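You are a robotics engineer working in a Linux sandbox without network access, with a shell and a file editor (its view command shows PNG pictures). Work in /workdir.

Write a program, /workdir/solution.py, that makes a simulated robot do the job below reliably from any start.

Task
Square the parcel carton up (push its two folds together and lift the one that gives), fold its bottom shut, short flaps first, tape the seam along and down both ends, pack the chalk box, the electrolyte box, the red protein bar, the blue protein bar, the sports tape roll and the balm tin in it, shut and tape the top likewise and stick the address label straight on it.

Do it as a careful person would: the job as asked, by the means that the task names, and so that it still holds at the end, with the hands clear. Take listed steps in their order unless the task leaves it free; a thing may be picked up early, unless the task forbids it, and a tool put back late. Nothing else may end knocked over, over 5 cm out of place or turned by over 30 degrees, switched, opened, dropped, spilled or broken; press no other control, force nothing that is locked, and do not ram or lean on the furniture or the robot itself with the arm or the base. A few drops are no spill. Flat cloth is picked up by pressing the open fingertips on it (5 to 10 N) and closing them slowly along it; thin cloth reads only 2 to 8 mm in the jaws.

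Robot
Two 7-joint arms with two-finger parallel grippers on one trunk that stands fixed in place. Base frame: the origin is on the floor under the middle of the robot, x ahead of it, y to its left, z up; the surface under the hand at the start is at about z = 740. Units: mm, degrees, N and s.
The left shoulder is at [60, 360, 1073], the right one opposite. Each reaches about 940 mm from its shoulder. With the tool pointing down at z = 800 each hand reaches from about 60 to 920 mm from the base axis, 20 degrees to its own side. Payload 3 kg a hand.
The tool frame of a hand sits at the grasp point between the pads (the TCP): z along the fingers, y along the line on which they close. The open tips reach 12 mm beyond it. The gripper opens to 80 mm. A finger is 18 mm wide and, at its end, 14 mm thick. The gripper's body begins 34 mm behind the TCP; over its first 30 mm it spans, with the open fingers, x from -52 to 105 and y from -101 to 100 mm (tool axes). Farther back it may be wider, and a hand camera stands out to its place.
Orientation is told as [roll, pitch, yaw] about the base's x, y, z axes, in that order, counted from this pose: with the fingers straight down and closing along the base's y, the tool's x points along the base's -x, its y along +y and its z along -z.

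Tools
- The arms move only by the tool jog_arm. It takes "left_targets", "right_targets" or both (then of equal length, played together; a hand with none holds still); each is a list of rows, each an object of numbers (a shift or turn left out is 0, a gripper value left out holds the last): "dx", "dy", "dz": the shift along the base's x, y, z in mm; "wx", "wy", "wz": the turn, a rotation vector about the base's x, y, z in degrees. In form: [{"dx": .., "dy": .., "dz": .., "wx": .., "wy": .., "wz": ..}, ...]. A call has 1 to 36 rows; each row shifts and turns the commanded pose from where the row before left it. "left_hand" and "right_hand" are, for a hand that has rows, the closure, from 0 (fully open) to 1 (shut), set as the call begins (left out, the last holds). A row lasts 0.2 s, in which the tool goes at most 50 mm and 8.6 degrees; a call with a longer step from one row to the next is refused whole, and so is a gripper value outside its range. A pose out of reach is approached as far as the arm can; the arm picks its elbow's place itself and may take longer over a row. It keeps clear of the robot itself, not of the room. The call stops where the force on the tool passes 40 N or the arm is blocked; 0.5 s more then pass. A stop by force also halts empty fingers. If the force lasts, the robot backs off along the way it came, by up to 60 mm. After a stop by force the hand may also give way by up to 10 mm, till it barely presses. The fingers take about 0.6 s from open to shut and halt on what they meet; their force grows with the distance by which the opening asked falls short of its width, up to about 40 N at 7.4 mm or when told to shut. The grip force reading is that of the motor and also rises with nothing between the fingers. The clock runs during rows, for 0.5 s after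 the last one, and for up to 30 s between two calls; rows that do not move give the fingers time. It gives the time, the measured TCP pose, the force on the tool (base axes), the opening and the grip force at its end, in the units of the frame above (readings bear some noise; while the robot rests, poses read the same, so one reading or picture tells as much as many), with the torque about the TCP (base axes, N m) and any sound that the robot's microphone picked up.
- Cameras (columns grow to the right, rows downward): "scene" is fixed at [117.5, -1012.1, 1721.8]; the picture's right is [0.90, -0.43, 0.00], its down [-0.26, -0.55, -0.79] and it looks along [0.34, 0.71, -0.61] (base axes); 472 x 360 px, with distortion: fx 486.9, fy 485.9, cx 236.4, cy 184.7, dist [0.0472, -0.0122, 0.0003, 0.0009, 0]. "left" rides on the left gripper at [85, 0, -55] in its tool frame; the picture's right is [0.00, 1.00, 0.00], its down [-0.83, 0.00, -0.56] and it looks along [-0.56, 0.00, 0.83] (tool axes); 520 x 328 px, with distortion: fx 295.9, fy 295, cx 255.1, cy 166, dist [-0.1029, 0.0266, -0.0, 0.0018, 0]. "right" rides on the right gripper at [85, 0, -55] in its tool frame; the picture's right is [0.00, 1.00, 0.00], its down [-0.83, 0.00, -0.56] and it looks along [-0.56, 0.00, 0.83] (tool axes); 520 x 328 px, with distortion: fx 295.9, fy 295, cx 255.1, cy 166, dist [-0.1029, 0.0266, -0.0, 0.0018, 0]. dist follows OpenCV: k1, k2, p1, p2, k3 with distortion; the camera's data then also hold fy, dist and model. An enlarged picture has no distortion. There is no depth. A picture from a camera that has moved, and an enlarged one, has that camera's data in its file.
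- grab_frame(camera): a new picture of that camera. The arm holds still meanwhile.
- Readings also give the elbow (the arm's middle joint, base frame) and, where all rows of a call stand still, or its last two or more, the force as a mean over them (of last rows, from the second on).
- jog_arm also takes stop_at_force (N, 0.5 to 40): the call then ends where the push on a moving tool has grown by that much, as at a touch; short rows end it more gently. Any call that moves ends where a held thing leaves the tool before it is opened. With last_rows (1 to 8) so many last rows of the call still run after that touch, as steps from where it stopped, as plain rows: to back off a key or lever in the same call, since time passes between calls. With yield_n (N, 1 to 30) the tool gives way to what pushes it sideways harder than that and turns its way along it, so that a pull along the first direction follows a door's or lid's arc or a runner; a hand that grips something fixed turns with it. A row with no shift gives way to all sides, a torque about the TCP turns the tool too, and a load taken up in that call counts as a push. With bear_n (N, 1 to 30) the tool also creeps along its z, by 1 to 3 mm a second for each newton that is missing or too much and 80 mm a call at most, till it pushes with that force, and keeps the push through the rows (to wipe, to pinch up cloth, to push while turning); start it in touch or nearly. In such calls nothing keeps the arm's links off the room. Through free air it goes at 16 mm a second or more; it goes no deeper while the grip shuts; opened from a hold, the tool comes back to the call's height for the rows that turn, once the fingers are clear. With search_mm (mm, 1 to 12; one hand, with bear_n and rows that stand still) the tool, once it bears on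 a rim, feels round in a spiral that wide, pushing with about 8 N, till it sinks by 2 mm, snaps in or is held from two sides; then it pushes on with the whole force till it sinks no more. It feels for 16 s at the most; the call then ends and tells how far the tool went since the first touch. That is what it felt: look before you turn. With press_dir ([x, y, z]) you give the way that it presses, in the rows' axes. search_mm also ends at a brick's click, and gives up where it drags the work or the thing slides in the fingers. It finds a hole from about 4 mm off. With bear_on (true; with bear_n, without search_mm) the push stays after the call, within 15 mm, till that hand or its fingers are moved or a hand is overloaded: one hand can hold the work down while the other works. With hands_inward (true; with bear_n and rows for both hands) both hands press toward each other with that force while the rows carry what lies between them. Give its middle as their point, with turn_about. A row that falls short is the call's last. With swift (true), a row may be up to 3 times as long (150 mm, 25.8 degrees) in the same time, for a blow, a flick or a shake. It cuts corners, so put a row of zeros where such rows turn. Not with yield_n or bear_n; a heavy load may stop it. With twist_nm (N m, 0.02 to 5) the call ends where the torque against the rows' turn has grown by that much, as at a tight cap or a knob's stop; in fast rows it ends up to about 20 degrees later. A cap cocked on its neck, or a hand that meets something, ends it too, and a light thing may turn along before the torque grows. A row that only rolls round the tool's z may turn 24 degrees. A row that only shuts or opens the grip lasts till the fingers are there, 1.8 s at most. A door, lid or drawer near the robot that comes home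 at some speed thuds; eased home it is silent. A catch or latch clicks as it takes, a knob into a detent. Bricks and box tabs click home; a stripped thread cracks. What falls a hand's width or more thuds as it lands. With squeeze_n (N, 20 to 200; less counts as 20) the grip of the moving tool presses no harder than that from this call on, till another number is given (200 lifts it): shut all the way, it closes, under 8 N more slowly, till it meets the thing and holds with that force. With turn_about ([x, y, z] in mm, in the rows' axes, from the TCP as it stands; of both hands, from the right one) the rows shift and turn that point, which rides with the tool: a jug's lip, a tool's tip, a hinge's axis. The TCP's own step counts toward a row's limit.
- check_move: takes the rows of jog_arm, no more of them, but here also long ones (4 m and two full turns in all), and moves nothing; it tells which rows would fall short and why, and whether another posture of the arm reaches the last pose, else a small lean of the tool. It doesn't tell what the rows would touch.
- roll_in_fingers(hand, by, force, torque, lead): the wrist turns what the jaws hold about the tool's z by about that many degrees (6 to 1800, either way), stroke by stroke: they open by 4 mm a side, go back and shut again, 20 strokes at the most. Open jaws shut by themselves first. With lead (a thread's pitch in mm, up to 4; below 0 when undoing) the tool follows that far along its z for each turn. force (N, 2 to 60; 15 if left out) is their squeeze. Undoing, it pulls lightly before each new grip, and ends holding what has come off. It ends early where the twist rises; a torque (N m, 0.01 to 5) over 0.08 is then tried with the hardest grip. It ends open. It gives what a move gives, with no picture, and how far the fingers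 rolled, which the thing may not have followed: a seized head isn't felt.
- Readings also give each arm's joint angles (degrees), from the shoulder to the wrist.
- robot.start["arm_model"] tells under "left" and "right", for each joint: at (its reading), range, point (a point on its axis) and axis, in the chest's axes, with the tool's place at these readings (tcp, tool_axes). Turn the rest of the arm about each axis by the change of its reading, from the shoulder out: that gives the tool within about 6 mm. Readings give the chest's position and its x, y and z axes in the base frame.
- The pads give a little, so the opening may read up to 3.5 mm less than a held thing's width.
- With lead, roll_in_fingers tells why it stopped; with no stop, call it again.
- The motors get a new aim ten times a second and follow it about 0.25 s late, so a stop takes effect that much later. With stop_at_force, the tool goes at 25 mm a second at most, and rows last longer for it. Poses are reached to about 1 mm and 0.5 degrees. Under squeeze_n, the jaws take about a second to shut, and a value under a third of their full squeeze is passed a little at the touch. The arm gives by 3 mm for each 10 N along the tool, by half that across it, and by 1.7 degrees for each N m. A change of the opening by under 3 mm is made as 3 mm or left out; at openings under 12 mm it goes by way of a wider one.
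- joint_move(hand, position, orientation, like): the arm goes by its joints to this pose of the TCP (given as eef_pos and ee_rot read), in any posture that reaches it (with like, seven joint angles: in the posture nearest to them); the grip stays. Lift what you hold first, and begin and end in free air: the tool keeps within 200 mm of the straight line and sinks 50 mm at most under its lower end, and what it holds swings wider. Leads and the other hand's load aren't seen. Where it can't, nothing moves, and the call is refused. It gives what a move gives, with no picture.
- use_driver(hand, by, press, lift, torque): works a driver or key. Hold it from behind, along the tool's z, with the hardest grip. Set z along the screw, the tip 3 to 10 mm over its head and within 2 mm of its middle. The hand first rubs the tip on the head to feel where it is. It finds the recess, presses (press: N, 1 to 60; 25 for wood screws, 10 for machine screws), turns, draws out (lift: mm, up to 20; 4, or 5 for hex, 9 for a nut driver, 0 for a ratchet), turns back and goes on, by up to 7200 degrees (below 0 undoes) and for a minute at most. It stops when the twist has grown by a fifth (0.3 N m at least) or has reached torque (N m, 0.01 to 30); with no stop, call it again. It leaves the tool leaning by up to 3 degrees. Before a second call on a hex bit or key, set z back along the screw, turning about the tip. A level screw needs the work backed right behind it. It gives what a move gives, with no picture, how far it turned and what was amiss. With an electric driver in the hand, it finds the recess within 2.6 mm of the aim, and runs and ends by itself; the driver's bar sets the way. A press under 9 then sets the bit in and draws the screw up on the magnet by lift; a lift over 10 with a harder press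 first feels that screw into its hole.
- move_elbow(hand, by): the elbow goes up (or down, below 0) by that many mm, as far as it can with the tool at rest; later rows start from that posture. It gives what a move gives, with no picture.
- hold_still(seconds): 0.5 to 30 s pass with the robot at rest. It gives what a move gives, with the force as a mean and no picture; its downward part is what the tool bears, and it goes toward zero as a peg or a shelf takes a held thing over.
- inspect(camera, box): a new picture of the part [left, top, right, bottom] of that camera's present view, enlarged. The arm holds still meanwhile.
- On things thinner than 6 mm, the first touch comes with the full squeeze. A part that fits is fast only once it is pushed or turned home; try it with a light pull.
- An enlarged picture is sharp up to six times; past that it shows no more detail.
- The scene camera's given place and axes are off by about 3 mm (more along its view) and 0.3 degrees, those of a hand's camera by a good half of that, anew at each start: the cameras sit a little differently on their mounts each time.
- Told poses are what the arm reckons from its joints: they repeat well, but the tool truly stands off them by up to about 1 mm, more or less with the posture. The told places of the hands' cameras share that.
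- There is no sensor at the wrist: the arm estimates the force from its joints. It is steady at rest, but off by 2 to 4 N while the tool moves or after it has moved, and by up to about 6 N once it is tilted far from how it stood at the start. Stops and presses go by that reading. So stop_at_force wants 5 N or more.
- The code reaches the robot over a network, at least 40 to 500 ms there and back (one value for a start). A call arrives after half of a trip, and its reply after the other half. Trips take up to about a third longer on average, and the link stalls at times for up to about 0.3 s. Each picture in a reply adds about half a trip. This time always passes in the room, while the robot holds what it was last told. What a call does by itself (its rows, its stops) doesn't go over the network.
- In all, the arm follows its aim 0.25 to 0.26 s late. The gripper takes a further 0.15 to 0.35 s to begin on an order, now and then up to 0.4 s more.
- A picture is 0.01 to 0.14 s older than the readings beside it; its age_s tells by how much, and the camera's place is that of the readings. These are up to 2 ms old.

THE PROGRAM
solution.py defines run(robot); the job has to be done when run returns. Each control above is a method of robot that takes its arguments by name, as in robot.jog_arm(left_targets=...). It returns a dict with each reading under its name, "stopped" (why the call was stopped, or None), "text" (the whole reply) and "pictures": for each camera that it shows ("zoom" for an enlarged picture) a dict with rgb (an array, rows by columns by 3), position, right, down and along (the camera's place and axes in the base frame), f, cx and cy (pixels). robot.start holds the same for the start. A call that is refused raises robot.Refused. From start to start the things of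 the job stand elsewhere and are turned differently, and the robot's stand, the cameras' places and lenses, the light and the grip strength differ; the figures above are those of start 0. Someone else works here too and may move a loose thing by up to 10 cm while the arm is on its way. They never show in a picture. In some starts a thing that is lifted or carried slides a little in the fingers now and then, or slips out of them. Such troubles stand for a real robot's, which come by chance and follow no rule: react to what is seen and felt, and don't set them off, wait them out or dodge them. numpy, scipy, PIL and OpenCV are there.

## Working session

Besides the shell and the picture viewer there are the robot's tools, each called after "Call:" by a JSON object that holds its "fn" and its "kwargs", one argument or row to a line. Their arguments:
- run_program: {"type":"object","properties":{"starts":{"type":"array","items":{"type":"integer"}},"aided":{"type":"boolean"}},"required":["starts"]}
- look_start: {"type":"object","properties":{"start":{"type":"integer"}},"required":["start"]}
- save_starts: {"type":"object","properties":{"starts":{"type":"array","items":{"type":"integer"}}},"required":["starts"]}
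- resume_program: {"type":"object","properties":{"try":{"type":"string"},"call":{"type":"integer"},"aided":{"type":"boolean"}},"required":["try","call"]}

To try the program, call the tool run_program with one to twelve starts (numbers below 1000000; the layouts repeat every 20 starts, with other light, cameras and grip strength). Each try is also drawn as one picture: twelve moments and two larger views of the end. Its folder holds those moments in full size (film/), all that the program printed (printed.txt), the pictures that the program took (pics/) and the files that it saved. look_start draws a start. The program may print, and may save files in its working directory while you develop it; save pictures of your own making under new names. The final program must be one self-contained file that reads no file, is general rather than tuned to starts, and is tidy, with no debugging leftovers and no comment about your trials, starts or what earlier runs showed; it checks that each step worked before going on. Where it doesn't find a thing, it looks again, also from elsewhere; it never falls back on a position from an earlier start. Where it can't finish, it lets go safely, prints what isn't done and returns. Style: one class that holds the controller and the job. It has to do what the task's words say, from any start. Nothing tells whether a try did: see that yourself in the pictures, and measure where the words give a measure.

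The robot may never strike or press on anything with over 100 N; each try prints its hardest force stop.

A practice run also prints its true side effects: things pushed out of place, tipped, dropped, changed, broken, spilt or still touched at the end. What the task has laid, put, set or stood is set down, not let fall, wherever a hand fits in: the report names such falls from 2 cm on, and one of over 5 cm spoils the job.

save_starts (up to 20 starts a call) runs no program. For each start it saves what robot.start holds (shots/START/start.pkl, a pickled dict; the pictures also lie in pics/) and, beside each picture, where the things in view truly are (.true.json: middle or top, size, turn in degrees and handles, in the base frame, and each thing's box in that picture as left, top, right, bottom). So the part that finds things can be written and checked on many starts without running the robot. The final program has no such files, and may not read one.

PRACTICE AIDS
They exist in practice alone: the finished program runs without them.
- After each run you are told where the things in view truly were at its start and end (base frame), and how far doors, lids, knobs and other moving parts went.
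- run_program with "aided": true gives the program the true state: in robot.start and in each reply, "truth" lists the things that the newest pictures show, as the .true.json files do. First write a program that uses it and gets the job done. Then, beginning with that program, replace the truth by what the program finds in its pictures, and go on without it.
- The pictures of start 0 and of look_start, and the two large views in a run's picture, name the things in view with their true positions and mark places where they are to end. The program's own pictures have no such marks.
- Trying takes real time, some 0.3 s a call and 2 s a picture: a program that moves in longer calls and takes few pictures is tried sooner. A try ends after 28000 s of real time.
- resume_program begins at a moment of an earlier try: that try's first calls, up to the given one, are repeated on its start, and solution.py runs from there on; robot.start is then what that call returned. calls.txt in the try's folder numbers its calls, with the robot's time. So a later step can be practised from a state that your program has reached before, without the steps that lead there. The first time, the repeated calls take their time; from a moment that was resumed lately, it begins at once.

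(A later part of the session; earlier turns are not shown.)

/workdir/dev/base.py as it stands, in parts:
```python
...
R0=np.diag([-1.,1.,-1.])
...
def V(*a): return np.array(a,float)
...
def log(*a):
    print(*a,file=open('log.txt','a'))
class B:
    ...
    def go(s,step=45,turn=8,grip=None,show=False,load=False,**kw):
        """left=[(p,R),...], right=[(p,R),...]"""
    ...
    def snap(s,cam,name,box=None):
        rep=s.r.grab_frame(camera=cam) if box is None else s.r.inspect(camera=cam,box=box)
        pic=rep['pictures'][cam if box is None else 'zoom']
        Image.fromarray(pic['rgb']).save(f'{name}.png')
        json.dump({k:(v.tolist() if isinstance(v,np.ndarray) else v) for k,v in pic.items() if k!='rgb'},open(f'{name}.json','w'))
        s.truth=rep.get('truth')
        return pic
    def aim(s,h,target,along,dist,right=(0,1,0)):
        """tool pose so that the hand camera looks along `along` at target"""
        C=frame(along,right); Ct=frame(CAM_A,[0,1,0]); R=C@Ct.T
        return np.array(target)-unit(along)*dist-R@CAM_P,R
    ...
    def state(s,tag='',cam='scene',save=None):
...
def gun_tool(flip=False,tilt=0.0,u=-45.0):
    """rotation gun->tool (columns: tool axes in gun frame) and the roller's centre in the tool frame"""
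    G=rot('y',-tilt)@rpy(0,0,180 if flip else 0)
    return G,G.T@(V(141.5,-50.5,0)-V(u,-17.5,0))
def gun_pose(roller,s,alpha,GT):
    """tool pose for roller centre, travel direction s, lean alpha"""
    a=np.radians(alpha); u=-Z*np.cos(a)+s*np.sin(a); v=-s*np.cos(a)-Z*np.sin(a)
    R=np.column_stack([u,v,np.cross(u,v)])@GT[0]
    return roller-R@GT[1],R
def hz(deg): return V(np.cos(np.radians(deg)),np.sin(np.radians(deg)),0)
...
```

View /tmp/m.png

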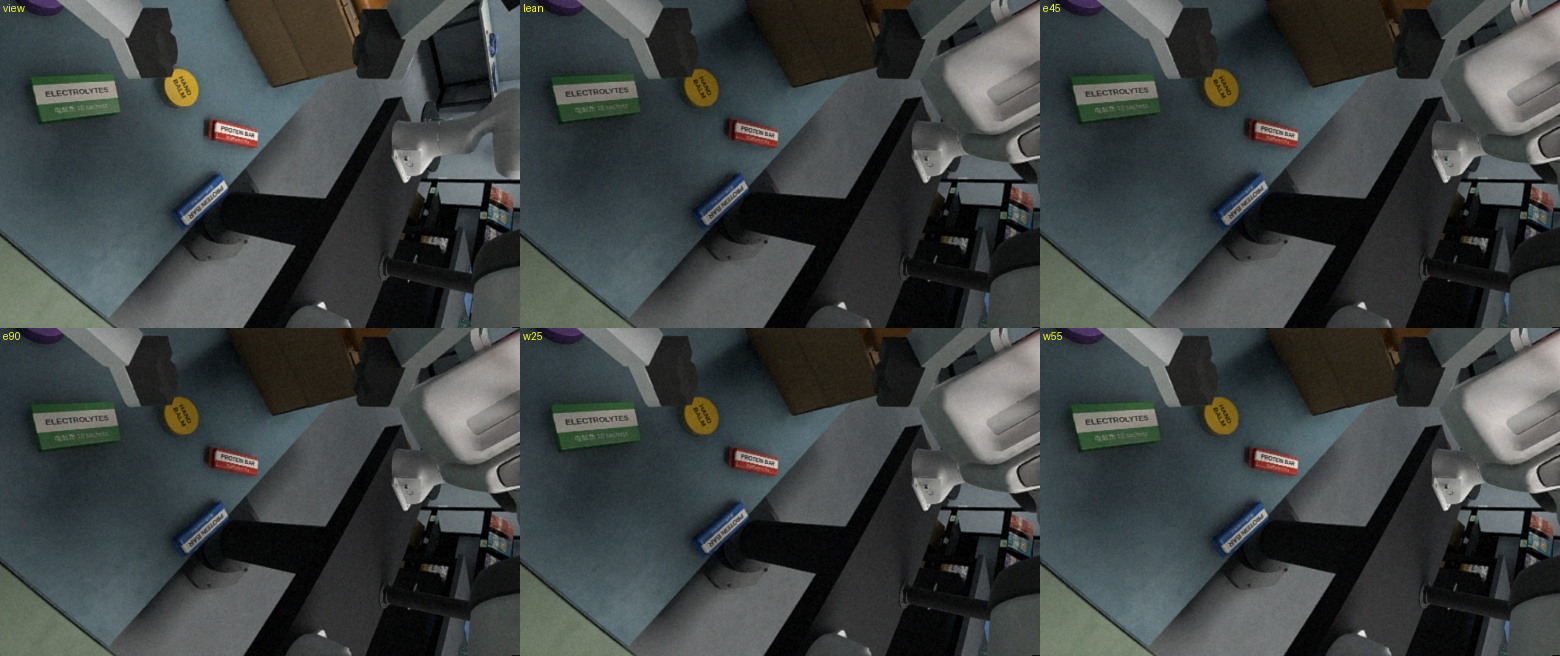

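```bash
cd /workdir && cat dev/base.py && ls dev runs | head -100
```

```text
import numpy as np, cv2, json, os, time
from scipy.spatial.transform import Rotation as Rot
from PIL import Image
R0=np.diag([-1.,1.,-1.])
def rot(axis,deg):
    a=np.array({'x':[1,0,0],'y':[0,1,0],'z':[0,0,1]}[axis] if isinstance(axis,str) else axis,float)
    return Rot.from_rotvec(a/np.linalg.norm(a)*np.radians(deg)).as_matrix()
def rpy(r,p,y): return Rot.from_euler('xyz',[r,p,y],degrees=True).as_matrix()@R0
def to_rpy(R): return Rot.from_matrix(R@R0.T).as_euler('xyz',degrees=True)
def V(*a): return np.array(a,float)
def unit(v):
    v=np.array(v,float); return v/np.linalg.norm(v)
def frame(z,y):
    z=unit(z); y=np.array(y,float); y=unit(y-z*(y@z)); return np.column_stack([np.cross(y,z),y,z])
CAM_P=V(85,0,-55); CAM_A=unit([-0.56,0,0.83])
def log(*a):
    print(*a,file=open('log.txt','a'))
class B:
    cut=400
    def __init__(s,robot):
        s.r=robot; s.last=robot.start; s.n=0; s.cmd={h:(s.pos(h),s.ori(h)) for h in ('left','right')}
    def pos(s,h): return np.array(s.last[h+'_eef_pos'],float)
    def ori(s,h): return rpy(*s.last[h+'_ee_rot'])
    def force(s,h): return np.array(s.last[h+'_wrist_force'],float)
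    def rows(s,p,R,path):
        out=[]
        for q,Q in path:
            d=q-p; w=Rot.from_matrix(Q@R.T).as_rotvec(degrees=True)
            out.append(dict(dx=float(d[0]),dy=float(d[1]),dz=float(d[2]),wx=float(w[0]),wy=float(w[1]),wz=float(w[2])))
            p,R=q,Q
        return out
    def go(s,step=45,turn=8,grip=None,show=False,load=False,**kw):
        """left=[(p,R),...], right=[(p,R),...]"""
        ways={h:kw.pop(h) for h in ('left','right') if h in kw}
        ways={h:(w if isinstance(w,list) else [w]) for h,w in ways.items()}
        cur={h:s.cmd[h] if load else (s.pos(h),s.ori(h)) for h in ways}
        start=dict(cur); paths={h:[] for h in ways}
        for k in range(max(len(w) for w in ways.values())):
            n=1; seg={}
            for h,w in ways.items():
                p,R=cur[h]; q,Q=w[min(k,len(w)-1)]
                q=p if q is None else np.array(q,float); Q=R if Q is None else Q
                rv=Rot.from_matrix(Q@R.T).as_rotvec()
                n=max(n,int(np.ceil(np.linalg.norm(q-p)/step)),int(np.ceil(np.degrees(np.linalg.norm(rv))/turn)))
                seg[h]=(p,R,q,rv); cur[h]=(q,Q)
            for h,(p,R,q,rv) in seg.items():
                paths[h]+=[(p+(q-p)*i/n,Rot.from_rotvec(rv*i/n).as_matrix()@R) for i in range(1,n+1)]
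        rows={h:s.rows(*start[h],paths[h]) for h in ways}
        N=len(next(iter(rows.values())))
        for i in range(0,N,36):
            a={h+'_targets':rows[h][i:i+36] for h in ways}
            for h,g in (grip or {}).items(): a[h+'_hand']=g
            s.last=s.r.jog_arm(**a,**kw)
            for ln in s.last['text'].split('\n'):
                if 'out of reach' in ln: log('REACH',ln[:s.cut]); s.last['stopped']=s.last['stopped'] or 'reach'
            if s.last['stopped']:
                log('STOPPED',s.last['stopped'][:s.cut]); break
        for h in ways: s.cmd[h]=(s.pos(h),s.ori(h)) if s.last['stopped'] else cur[h]
        if show: s.say()
        return s.last
    def say(s,tag=''):
        L=s.last
        log(tag,'t',L['clock'],*[f"| {h[0]} p{L[h+'_eef_pos']} r{L[h+'_ee_rot']} F{L[h+'_wrist_force']} o{L[h+'_opening']}" for h in ('left','right')])
    def grip(s,h,g,n=4,**kw):
        s.last=s.r.jog_arm(**{h+'_targets':[{}]*n,h+'_hand':g},**kw); return s.last
    def snap(s,cam,name,box=None):
        rep=s.r.grab_frame(camera=cam) if box is None else s.r.inspect(camera=cam,box=box)
        pic=rep['pictures'][cam if box is None else 'zoom']
        Image.fromarray(pic['rgb']).save(f'{name}.png')
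        json.dump({k:(v.tolist() if isinstance(v,np.ndarray) else v) for k,v in pic.items() if k!='rgb'},open(f'{name}.json','w'))
        s.truth=rep.get('truth')
        return pic
    def aim(s,h,target,along,dist,right=(0,1,0)):
        """tool pose so that the hand camera looks along `along` at target"""
        C=frame(along,right); Ct=frame(CAM_A,[0,1,0]); R=C@Ct.T
        return np.array(target)-unit(along)*dist-R@CAM_P,R
    def rel(s,h,d,n=2,**kw):
        d=np.array(d)/n
        s.last=s.r.jog_arm(**{h+'_targets':[dict(dx=d[0],dy=d[1],dz=d[2])]*n},**kw)
        s.cmd[h]=(s.cmd[h][0]+d*n,s.cmd[h][1])
        if s.last['stopped']: log('STOPPED',s.last['stopped'][:s.cut])
        return s.last['stopped']
    def state(s,tag='',cam='scene',save=None):
        rep=s.r.grab_frame(camera=cam)
        if save: Image.fromarray(rep['pictures'][cam]['rgb']).save(save+'.png')
        s.T={t['name']:t for t in rep.get('truth',[])}
        if tag is None: return s.T
        c=s.T.get('parcel carton',{})
        ang={''.join(w[0] for w in n.split()[2:]) if not n.startswith('parcel carton b') else 'k'+''.join(w[0] for w in n.split()[3:]):t['now'] for n,t in s.T.items() if 'now' in t}
        f=lambda h: np.round(s.force(h),0).astype(int).tolist()
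        tag=tag;log(tag,'c',c.get('centre'),c.get('yaw'),c.get('tilt'),' '.join(f'{k}={v:.1f}' for k,v in sorted(ang.items()) if abs(v)>0.25),'FL',f('left'),'FR',f('right'))
        return s.T
Z=V(0,0,1)
def lean(toward,deg,cam_out=True):
    """fingers down, leaning so that the tips point `toward` by deg; y_tool horizontal; camera on the far (cam_out) or near side"""
    t=unit(toward); z=-Z*np.cos(np.radians(deg))+t*np.sin(np.radians(deg))
    y=np.cross(Z,t)
    return frame(z,y if cam_out else -y)
def gun_tool(flip=False,tilt=0.0,u=-45.0):
    """rotation gun->tool (columns: tool axes in gun frame) and the roller's centre in the tool frame"""
    G=rot('y',-tilt)@rpy(0,0,180 if flip else 0)
    return G,G.T@(V(141.5,-50.5,0)-V(u,-17.5,0))
def gun_pose(roller,s,alpha,GT):
    """tool pose for roller centre, travel direction s, lean alpha"""
    a=np.radians(alpha); u=-Z*np.cos(a)+s*np.sin(a); v=-s*np.cos(a)-Z*np.sin(a)
    R=np.column_stack([u,v,np.cross(u,v)])@GT[0]
    return roller-R@GT[1],R
def hz(deg): return V(np.cos(np.radians(deg)),np.sin(np.radians(deg)),0)
def square(b,A,e,k=0.6):
    def L(th,pre):
        lam=np.interp(th,[15,75],[0,48]); t=np.radians(th); l=np.radians(lam)
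        sh=k*170*(1-np.cos(t)); z0=np.interp(th,[12,30],[1.2,4]); zc=z0+18*np.sin(l)
        s=sh+max(0,zc-5)/np.tan(t)-(12*np.sin(l)+9*np.cos(l))+pre
        return A+e*s+Z*(z0+12*np.cos(l)+9*np.sin(l)),lean(e,lam,False)
    def Rr(th,pre):
        t=np.radians(th); sh=k*170*(1-np.cos(t)); R=lean(-e,0,False)
        C=A+e*(sh+240+170*np.cos(t))+Z*(170*np.sin(t)+1.5)
        return C-R[:,0]*(9-pre)-R[:,2]*6,R
    pre=lambda th: np.interp(th,[2,6,12,25,45],[12,12,5,2.5,1.5])
    l0,r0=L(2,-6),Rr(2,-6)
    b.go(left=(l0[0]+Z*150,l0[1]),right=(r0[0]+Z*150,r0[1]),grip={'left':0.3,'right':0.6})
    b.go(left=(l0[0]+Z*15,l0[1]),right=(r0[0]+Z*15,r0[1]))
    b.go(left=l0,right=r0,step=3)
    b.go(left=L(2,12),right=Rr(2,12),step=3,load=True)
    xs=np.r_[3,4,5,6,8,10,12,np.linspace(15,75,20)]
    b.go(right=[Rr(x,pre(x)) for x in xs],left=[L(x,pre(x)) for x in xs],load=True); b.state('th75')
    pl,Rl=b.cmd['left']; pr,Rg=b.cmd['right']
    tip=pr+Rg@V(9,0,6)
    def dia(tau):
        t=np.radians(tau); R=lean(-e,max(0,tau-20),False)
        return (pl+240*(e*(1-np.cos(t))+Z*np.sin(t)),Rl),(tip-R@V(9,0,6),R)
    for t0,t1 in ((0,56),(56,0)):
        w=[dia(x) for x in np.linspace(t0,t1,15)[1:]]
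        b.go(left=[x[0] for x in w],right=[x[1] for x in w],load=True); b.state(f'tau{t1}')
    b.go(left=(pl-e*30,Rl),right=(pr+e*55,Rg),load=True,step=5); b.state('off')
def stand_up(b,A,e,th,goal,yaw):
    w=e*np.cos(np.radians(th))+Z*np.sin(np.radians(th))
    cl=A+w*126+Z*2; cr=A+w*130+e*240+Z*2; mid=A+w*85+e*120+Z*2
    Rl,Rg=lean(e,80,False),lean(-e,80,False)
    tl=lambda d:(cl-e*(d+3.5)-Rl@V(9,0,12),Rl)
    tr=lambda d:(cr+e*(d+3.5)-Rg@V(9,0,12),Rg)
    pl,_=b.cmd['left']; pr,_=b.cmd['right']
    b.go(left=[(pl-e*10+Z*70,None),(tl(40)[0]+Z*30,Rl),tl(15)],right=[(pr+e*20+Z*10,None),(tr(45)[0]+Z*60,Rg),tr(20)],grip={'left':0.4,'right':0.4},step=25)
    b.state('beside',save='u0'); b.say()
    b.go(left=tl(-3),right=tr(-3),step=3); b.state('pressed',save='u1')
    P={h:b.cmd[h] for h in ('left','right')}
    def at(c,ang,yw):
        Q=rot('z',yw)@rot(-e,ang); return {h:(c+Q@(p-mid),Q@R) for h,(p,R) in P.items()}
    def run(ws,**kw): b.go(left=[x['left'] for x in ws],right=[x['right'] for x in ws],load=True,**kw)
    dy=yaw-np.degrees(np.arctan2(e[1],e[0]))
    run([at(mid+Z*40,0,0)],step=10); b.state('lifted',save='u2')
    top=V(goal[0],goal[1],740+175)
    run([at(mid+(top-mid)*f*V(1,1,0)+Z*np.interp(f,[0,.3],[40,top[2]-mid[2]]),90*f,dy*f) for f in np.linspace(0,1,19)[1:]]); b.state('turned',save='u3'); b.say()
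    log(b.last['left_joint angles'],b.last['right_joint angles'])
    run([at(V(goal[0],goal[1],740+136),90,dy)],step=5); b.state('down',save='u4')
    e2=hz(yaw)
    b.go(left=(b.cmd['left'][0]-e2*30,None),right=(b.cmd['right'][0]+e2*30,None),load=True,step=5); b.state('stands',save='u5')
def hinge(T,name):
    t=T['parcel carton '+name]; return V(*t['pivot']),V(*t['axis'])
def fold_short(b,h,P,inw,side,amax=135,off=28):
    """P: middle of the hinge, inw: inward direction, side: direction away from the camera"""
    R=frame(-Z,np.cross(Z,side))
    def at(a,out=0):
        r=np.interp(a,[0,70,135],[65,60,42]); t=np.radians(a)
        p=P+r*(Z*np.cos(t)+inw*np.sin(t))+(2+out)*(Z*np.sin(t)-inw*np.cos(t))
        return p-inw*14*np.clip((90-a)/10,-1,1)+Z*12+side*off,R
    b.go(**{h:[(at(0,20)[0]+Z*60,R),at(0,20)]},grip={h:1.0})
    for a0,a1 in ((0,45),(45,90),(90,amax)):
        b.go(**{h:[at(a) for a in np.linspace(a0,a1,6)]},step=10); b.state(f'a{a1}')
    b.go(**{h:(at(amax)[0]+Z*150,R)},step=20); b.state('up')
def shorts(b,T,end='bottom',amax=135):
    P=[hinge(T,f'{s} {end} flap')[0] for s in('left','right')]; P.sort(key=lambda p:-p[1]); P=dict(zip(('left','right'),P))
    e=unit(P['right']-P['left']); I={'left':e,'right':-e}; n=np.cross(Z,e)
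    RR={}
    for h in P:
        z=I[h]*np.sin(np.radians(42))-Z*np.cos(np.radians(42)); RR[h]=frame(z,np.cross(z,-n))
    def at(h,a,out=0):
        r=np.interp(a,[0,70,135],[70,58,42]); t=np.radians(a); R=RR[h]; inw=I[h]
        p=P[h]+r*(Z*np.cos(t)+inw*np.sin(t))+(2+out)*(Z*np.sin(t)-inw*np.cos(t))
        yy=R[:,1]*np.sign(R[:,1]@Z)
        return p+yy*14*np.clip((a-45)/10,-1,1)-R[:,2]*12-R[:,0]*22,R
    b.go(**{h:[(b.pos(h)-I[h]*30+Z*70,lean(I[h],70,False)),(at(h,0,60)[0],RR[h]),at(h,0,25)] for h in P},grip={h:1.0 for h in P})
    a0=0
    for a1 in (45,90,110,125,amax):
        b.go(**{h:[at(h,a) for a in np.linspace(a0,a1,6)[1:]] for h in P},step=15,load=True); b.state(f'a{a1}',save=f'f{a1}'); a0=a1
        if b.last['stopped']: break
    b.go(**{h:(b.cmd[h][0]+Z*130-I[h]*70,None) for h in P},step=25); return b.state('off',save='g0')
def longs(b,T,end='bottom',lams={'left':8,'right':38}):
    P=[hinge(T,f'{s} {end} flap')[0] for s in('front','back')]; P.sort(key=lambda p:-p[0]); P=dict(zip(('left','right'),P))
    ax=hinge(T,f'front {end} flap')[1]; n=unit(np.cross(ax,Z)); n*=np.sign(n[0]); I={'left':-n,'right':n}
    def at(h,a,out=0):
        r=np.interp(a,[0,90],[70,60]); t=np.radians(a); inw=I[h]; lam=lams[h]; R=lean(inw,lam,True)
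        p=P[h]+r*(Z*np.cos(t)+inw*np.sin(t))+(2+out)*(Z*np.sin(t)-inw*np.cos(t))
        return p+R[:,0]*9*np.clip((90-lam-a)/10,-1,1)-R[:,2]*12,R
    b.go(left=[(b.pos('left')+V(0,80,80),R0),(V(650,230,1130),rpy(0,0,-90)),(at('left',0,25)[0]+Z*70,at('left',0)[1])],right=[(b.pos('right')+V(0,-80,80),R0),(V(480,-230,1130),R0),(at('right',0,25)[0]+Z*70,at('right',0)[1])],grip={h:0.0 for h in P})
    b.go(**{h:at(h,0,15) for h in P}); b.state('ready',save='l0'); log(b.last['left_joint angles'],b.last['right_joint angles'])
    a0=0
    for a1 in (10,20,30,45,60,75,85,92):
        b.go(**{h:[at(h,a) for a in np.linspace(a0,a1,4)[1:]] for h in P},step=15,load=True); b.state(f'b{a1}',save=f'l{a1}'); a0=a1
        if b.last['stopped']: break
    return I
def tip_on(p,nrm,R,half=(9,14)):
    """TCP pose whose closed fingertip corner rests on the plane (p,nrm)"""
    k=-R.T@nrm; c=V(half[0]*np.clip(k[0]/.15,-1,1),half[1]*np.clip(k[1]/.15,-1,1),12)
    return p-R@c,R
def push_long(P,inw,R,a,out=0,r1=60):
    r=np.interp(a,[0,90],[68,r1]); t=np.radians(a); nrm=Z*np.sin(t)-inw*np.cos(t)
    return tip_on(P+r*(Z*np.cos(t)+inw*np.sin(t))+(2+out)*nrm,nrm,R)
def longs2(b,T,end='bottom',psi=24):
    P=[hinge(T,f'{s} {end} flap')[0] for s in('front','back')]; P.sort(key=lambda p:p[0])
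    ax=hinge(T,f'front {end} flap')[1]; n=unit(np.cross(ax,Z)); n*=np.sign(n[0]); c=(P[0]+P[1])/2; m=np.cross(Z,n)
    Rh=lean(-n,psi,False); hold=lambda h:(c+Z*(h-2+14.6),Rh)
    Rp=lean(m,70,False)
    def pin(k,a,out=0):
        Q=rot(m,a*(1-2*k)); return P[k]-m*(98+out)+Q@Z*68,Q@Rp
    b.go(left=[(b.pos('left')+V(0,20,60),R0),hold(130)],right=[(b.pos('right')+V(0,-60,30),None),(pin(0,0,110)[0]+Z*30,Rp),pin(0,0,50)],grip={'left':0.0,'right':0.6})
    b.go(right=pin(0,0),step=20); b.grip('right',1.0)
    b.go(left=hold(40)); b.go(left=hold(-3),step=8)
    def arc(k,a0,a1):
        b.go(right=[pin(k,a) for a in np.linspace(a0,a1,8)[1:]],step=15,load=True); b.state(f'b{a1}',save=f'l{k}{a1}')
        if b.last['stopped']: raise SystemExit
    arc(0,0,40)
    Rl=lean(-m,25,True); top=c+m*85+Z*(2+14.7)
    b.go(left=[(hold(60)[0]+m*10+n*15,Rh),(hold(130)[0]+n*20+m*60,Rh),(top+Z*130,Rl)]); b.state('left off')
    arc(0,40,68); arc(0,68,38)
    b.grip('right',0.6); b.go(right=(pin(0,38,55)[0],None),step=15); b.state('right off')
    b.go(right=pin(1,0,50)); b.go(right=pin(1,0),step=20); b.grip('right',1.0)
    arc(1,0,68); arc(1,68,48)
    b.go(left=(top+Z*75-n*5,Rl)); b.go(left=(top+Z*42,Rl),step=8,load=True); b.state('down',save='l8')
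    b.grip('right',0.7); b.go(right=(pin(1,48,55)[0],None),step=15); b.state('right off')
    b.go(left=(top,Rl),step=6,load=True,grip={'left':0.2}); b.state('shut'); b.say()
    b.go(left=(top-Z*6,Rl),step=3,load=True); b.state('shut',save='l9'); b.say()
    b.go(right=[(b.pos('right')+V(0,-60,100),Rp),(V(550,-330,1050),R0)]); b.state('end')
def get_gun(b,u=-45):
    for q in (V(600,-340,1080),V(560,-400,1100),V(680,-300,1100),V(500,-300,1150)):
        b.go(right=(q,R0)); g=b.state(None,cam='right').get('red tape gun') or b.state(None).get('red tape gun')
        if g: break
    log(g)
    Q=rot('z',g['yaw']); p=V(*g['centre'])+Q@V(u,-17.5,0); R=Q@R0
    b.go(right=[(p+Z*120,R),(p+Z*30,R)],grip={'right':0.3}); b.go(right=(p,R),step=10); b.grip('right',1.0,n=6)
    b.go(right=(p+Z*40,R),step=5); b.go(right=(p+Z*200,R),step=15); b.say('gun')
    n=unit([1,0,-1])
    b.go(right=[(V(500,-340,1080),R0),(V(540,-320,1110),rot(n,-60)@R0),(V(560,-260,1130),rot(n,-120)@R0),(V(590,-250,1130),rot(n,-180)@R0)],step=30,turn=6)
    log(b.last['right_joint angles'])
dev:
base.py
e1.py
kin.py
last.sh
mont.py
ortho.py

runs:
002_start1
003_start4
004_start4
005_start19
006_start19
007_start19
008_start19
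009_start19
010_start19
011_start19
012_start19
013_start19
014_start19
015_start19
016_start19
017_start19
018_start19
019_start19
020_start2
021_start2
022_start2
023_start2
024_start2
025_start2
026_start2
027_start2
028_start2
029_start2
030_start2
031_start2
032_start2
033_start2
034_start2
035_start2
036_start2
037_start2
038_start2
039_start2
040_start2
041_start2
```

```bash
cd /workdir && cat dev/e1.py && cat dev/last.sh && cat dev/kin.py && cat dev/ortho.py && cat dev/mont.py
```

```text
def run(robot):
    b=B(robot); GT=gun_tool(tilt=19.5)
    s=hz(92.2); W=V(607,-143,929)-s*1.75
    P=lambda a,h,al=5: gun_pose(W+s*a+Z*h,s,al,GT)
    def st(tag,pic=True):
        snd=[l for l in b.last['text'].split('\n') if 'heard' in l]
        T=b.state(tag); g=T.get('red tape gun'); log('     ',g and (g['centre'],g['yaw'],g['tilt']),b.last['right_ft_torque'],b.last['right_opening'],snd,T['parcel carton inside']['top'] if 'parcel carton inside' in T else None)
        if pic: b.snap('left',tag)
    b.cmd['right']=P(210,11,10)
    b.go(left=[(V(620,480,1150),rpy(0,0,-90)),b.aim('left',V(600,100,900),[-0.35,-1,-0.15],330,(-1,0,0))]); st('view')
    b.go(right=[P(210+20*f,11-1.5*f,10-55*f) for f in np.linspace(0,1,9)[1:]],load=True); st('lean'); log(b.last['right_joint angles'])
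    b.go(right=[P(246+10.5*np.sin(t),-1+10.5*np.cos(t),-47) for t in np.radians([0,22,45])],step=4,load=True); st('e45')
    b.go(right=[P(246+10.5*np.sin(t),-1+10.5*np.cos(t),-47) for t in np.radians([68,90])],step=4,load=True); st('e90')
    for h in (-25,-55): b.go(right=P(255,h,-47),step=5,load=True); st(f'w{-h}')
    log(b.last['right_joint angles'])
#!/bin/bash
ls -d /workdir/runs/*/ | sort -V | tail -1
import numpy as np, pickle
from scipy.spatial.transform import Rotation as Rot
def _exp(a,t):
    K=np.array([[0,-a[2],a[1]],[a[2],0,-a[0]],[-a[1],a[0],0]]); return np.eye(3)+np.sin(t)*K+(1-np.cos(t))*K@K
class Arm:
    def __init__(s,m,chest):
        s.at=np.radians(m['at']); s.lo,s.hi=np.radians(m['range']).T
        s.pt=np.array(m['point'])+chest; s.ax=np.array(m['axis']); s.ax/=np.linalg.norm(s.ax,axis=1)[:,None]
        s.tcp=np.array(m['tcp'])+chest; s.R=Rot.from_matrix(np.array(m['tool_axes']).T).as_matrix()
    def fk(s,q):
        R=np.eye(3); t=np.zeros(3); P=[];A=[]
        for i in range(7):
            P.append(R@s.pt[i]+t); A.append(R@s.ax[i])
            E=_exp(s.ax[i],q[i]-s.at[i]); t=t+R@(s.pt[i]-E@s.pt[i]); R=R@E
        return R@s.tcp+t,R@s.R,np.array(P),np.array(A)
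    def ik(s,p,R,q,it=40,null=0.15):
        q=q.copy(); mid=(s.lo+s.hi)/2; half=(s.hi-s.lo)/2
        for k in range(it):
            x,Q,P,A=s.fk(q)
            e=np.r_[(p-x)/300,Rot.from_matrix(R@Q.T).as_rotvec()]
            J=np.vstack([np.cross(A,x-P).T/300,A.T])
            Ji=J.T@np.linalg.inv(J@J.T+1e-3*np.eye(6))
            g=-((q-mid)/half)**5
            dq=Ji@e+(null*(np.eye(7)-Ji@J)@g if k<it-6 else 0)
            dq*=min(1,0.4/max(1e-9,abs(dq).max()))
            q=np.clip(q+dq,s.lo,s.hi)
        x,Q,P,A=s.fk(q)
        return q,np.linalg.norm(p-x)+np.degrees(Rot.from_matrix(R@Q.T).magnitude())
    def margin(s,q): return np.degrees(np.minimum(q-s.lo,s.hi-q))
    def track(s,path,q=None,it=8):
        q=s.at.copy() if q is None else q; out=[]; err=0
        p,R,_,_=s.fk(q)
        for p1,R1 in path:
            rv=Rot.from_matrix(R1@R.T).as_rotvec(); n=int(max(1,np.linalg.norm(p1-p)/60,np.linalg.norm(rv)/0.25))
            for i in range(1,n+1):
                q,e=s.ik(p+(p1-p)*i/n,Rot.from_rotvec(rv*i/n).as_matrix()@R,q,it=it if i<n else 20)
            out.append((q,e)); p,R=p1,R1
        return out
d=pickle.load(open('/workdir/shots/0/start.pkl','rb'))
ARM={h:Arm(d['arm_model'][h],np.array([0,0,1073.])) for h in ('left','right')}
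def show(h,path,q=None,tag=''):
    A=ARM[h]; out=A.track(path,q)
    for q,e in out: print(tag,np.degrees(q).round().astype(int),'err %.0f'%e,'margin %.0f'%A.margin(q).min(),'elbow',A.fk(q)[2][3].round(),'wrist',A.fk(q)[2][4].round())
    return out[-1][0]
def bexp(a,t):
    K=np.array([[0,-a[2],a[1]],[a[2],0,-a[0]],[-a[1],a[0],0]])
    return np.eye(3)+np.sin(t)[:,None,None]*K+(1-np.cos(t))[:,None,None]*(K@K)
def bfk(s,q):
    n=len(q); R=np.tile(np.eye(3),(n,1,1)); t=np.zeros((n,3)); P=[];A=[]
    for i in range(7):
        P.append(R@s.pt[i]+t); A.append(R@s.ax[i])
        E=bexp(s.ax[i],q[:,i]-s.at[i]); t=t+np.einsum('nij,nj->ni',R,s.pt[i]-E@s.pt[i]); R=R@E
    return R@s.tcp+t,R@s.R,np.stack(P,1),np.stack(A,1)
def bik(s,p,R,q,it=12,null=0.2):
    mid=(s.lo+s.hi)/2; half=(s.hi-s.lo)/2
    for k in range(it+1):
        x,Q,P,A=bfk(s,q)
        e=np.hstack([(p-x)/300,Rot.from_matrix(R@Q.transpose(0,2,1)).as_rotvec()])
        if k==it: break
        J=np.concatenate([np.cross(A,x[:,None]-P)/300,A],2).transpose(0,2,1)
        Ji=J.transpose(0,2,1)@np.linalg.inv(J@J.transpose(0,2,1)+1e-3*np.eye(6))
        dq=(Ji@e[...,None])[...,0]
        if k<it-3:
            g=np.exp(-(q-s.lo)/0.3)-np.exp(-(s.hi-q)/0.3)
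            dq+=null*((np.eye(7)-Ji@J)@g[...,None])[...,0]
        dq*=np.minimum(1,0.4/np.maximum(1e-9,abs(dq).max(1)))[:,None]
        q=np.clip(q+dq,s.lo,s.hi)
    return q,np.linalg.norm(e[:,:3],axis=1)*300+np.degrees(np.linalg.norm(e[:,3:],axis=1)),P
def best(h,path,n=60,seed=0,upright=True):
    """best smallest joint margin (deg) along the path over postures"""
    s=ARM[h]; q=np.random.default_rng(seed).uniform(s.lo*0.7,s.hi*0.7,(n,7))
    q[:,0]*=0.5; q[:,2]*=0.5
    q,e,P=bik(s,*path[0],q,it=40); p,R=path[0]
    m=np.full(n,99.); qs=[]
    for p1,R1 in path:
        rv=Rot.from_matrix(R1@R.T).as_rotvec(); k=int(max(1,np.linalg.norm(p1-p)/70,np.linalg.norm(rv)/0.3))
        for i in range(1,k+1):
            q,e,P=bik(s,p+(p1-p)*i/k,Rot.from_rotvec(rv*i/k).as_matrix()@R,q,it=7)
            mm=np.degrees(np.minimum(q-s.lo,s.hi-q)).min(1)-np.maximum(0,e-1)
            mm=np.where(P[:,3,2]<(1100 if upright else 900),mm-50,mm)
            m=np.minimum(m,mm)
        qs.append(q); p,R=p1,R1
    i=m.argmax(); return m[i],np.degrees([q[i] for q in qs]).round().astype(int)
import numpy as np, cv2, json
from PIL import Image
def load(name):
    p=json.load(open(name+'.json')); p={k:(np.array(v) if isinstance(v,list) else v) for k,v in p.items()}
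    p['rgb']=np.array(Image.open(name+'.png').convert('RGB')); return p
def project(p,P):
    d=np.asarray(P,float)-p['position']; z=d@p['along']; x=d@p['right']/z; y=d@p['down']/z
    if 'dist' in p:
        k1,k2,p1,p2,k3=p['dist']; r2=x*x+y*y; g=1+r2*(k1+r2*(k2+r2*k3))
        x,y=x*g+2*p1*x*y+p2*(r2+2*x*x), y*g+p1*(r2+2*y*y)+2*p2*x*y
    return np.stack([p['cx']+p['f']*x,p['cy']+p.get('fy',p['f'])*y],-1)
def ortho(p,o,u,v,ur,vr,s=4,grid=10):
    U,W=np.meshgrid(np.arange(ur[0],ur[1],1/s),np.arange(vr[1],vr[0],-1/s))
    uv=project(p,np.array(o)+U[...,None]*np.array(u)+W[...,None]*np.array(v)).astype(np.float32)
    im=cv2.remap(p['rgb'],uv[...,0],uv[...,1],cv2.INTER_CUBIC)
    im=(255*(im/255.)**0.7).astype(np.uint8)
    if grid:
        ov=im.copy()
        for g in range(int(np.ceil(ur[0]/grid))*grid,int(ur[1]),grid):
            cv2.line(ov,(int((g-ur[0])*s),0),(int((g-ur[0])*s),im.shape[0]),(0,255,0),1)
        for g in range(int(np.ceil(vr[0]/grid))*grid,int(vr[1]),grid):
            cv2.line(ov,(0,int((vr[1]-g)*s)),(im.shape[1],int((vr[1]-g)*s)),(0,255,0),1)
        im=cv2.addWeighted(im,0.8,ov,0.2,0)
        for g in range(int(np.ceil(ur[0]/grid/2))*grid*2,int(ur[1]),2*grid): cv2.putText(im,str(g),(int((g-ur[0])*s),10),0,0.35,(255,255,0))
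        for g in range(int(np.ceil(vr[0]/grid/2))*grid*2,int(vr[1]),2*grid): cv2.putText(im,str(g),(0,int((vr[1]-g)*s)),0,0.35,(255,255,0))
    return im
import sys
from PIL import Image, ImageDraw
# mont.py out cols scale [-r] files...
out,cols,scale=sys.argv[1],int(sys.argv[2]),float(sys.argv[3]); fs=sys.argv[4:]
rot=False
if fs[0]=='-r': rot=True; fs=fs[1:]
ims=[Image.open(f).convert('RGB') for f in fs]
if rot: ims=[i.rotate(180) for i in ims]
ims=[i.resize((int(i.width*scale),int(i.height*scale)),Image.LANCZOS) for i in ims]
w=max(i.width for i in ims); h=max(i.height for i in ims)
M=Image.new('RGB',(w*cols,h*((len(ims)+cols-1)//cols)))
for k,(i,f) in enumerate(zip(ims,fs)):
    M.paste(i,((k%cols)*w,(k//cols)*h)); ImageDraw.Draw(M).text(((k%cols)*w+3,(k//cols)*h+2),f.split('/')[-1][:-4],fill=(255,255,0))
M.save(out)
```

```bash
cd /workdir && cat > dev/e1.py <<'EOF'
def run(robot):
    b=B(robot); GT=gun_tool(tilt=19.5)
    s=hz(92.2); W=V(607,-143,929)-s*1.75
    P=lambda a,h,al=5: gun_pose(W+s*a+Z*h,s,al,GT)
    def st(tag,pic=True):
        snd=[l for l in b.last['text'].split('\n') if 'heard' in l]
        T=b.state(tag,save='s_'+tag); g=T.get('red tape gun'); log('     ',g and (g['centre'],g['yaw'],g['tilt']),b.last['right_ft_torque'],b.last['right_opening'],snd,T['parcel carton inside']['top'] if 'parcel carton inside' in T else None)
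        if pic: b.snap('left',tag)
    b.cmd['right']=P(210,11,10)
    b.go(left=[(V(480,600,1100),R0),b.aim('left',V(600,100,900),[0.25,-1,-0.2],480,(-1,0,0))]); st('view'); log(b.last['left_joint angles'])
    b.go(right=[P(210+20*f,11-1.5*f,10-55*f) for f in np.linspace(0,1,9)[1:]],load=True); st('lean'); log(b.last['right_joint angles'])
    b.go(right=[P(246+10.5*np.sin(t),-1+10.5*np.cos(t),-47) for t in np.radians([0,22,45])],step=4,load=True); st('e45')
    b.go(right=[P(246+10.5*np.sin(t),-1+10.5*np.cos(t),-47) for t in np.radians([68,90])],step=4,load=True); st('e90')
    for h in (-25,-55): b.go(right=P(255,h,-47),step=5,load=True); st(f'w{-h}')
    log(b.last['right_joint angles'])
EOF
cat dev/base.py dev/e1.py > solution.py
```

```text
(no output)
```

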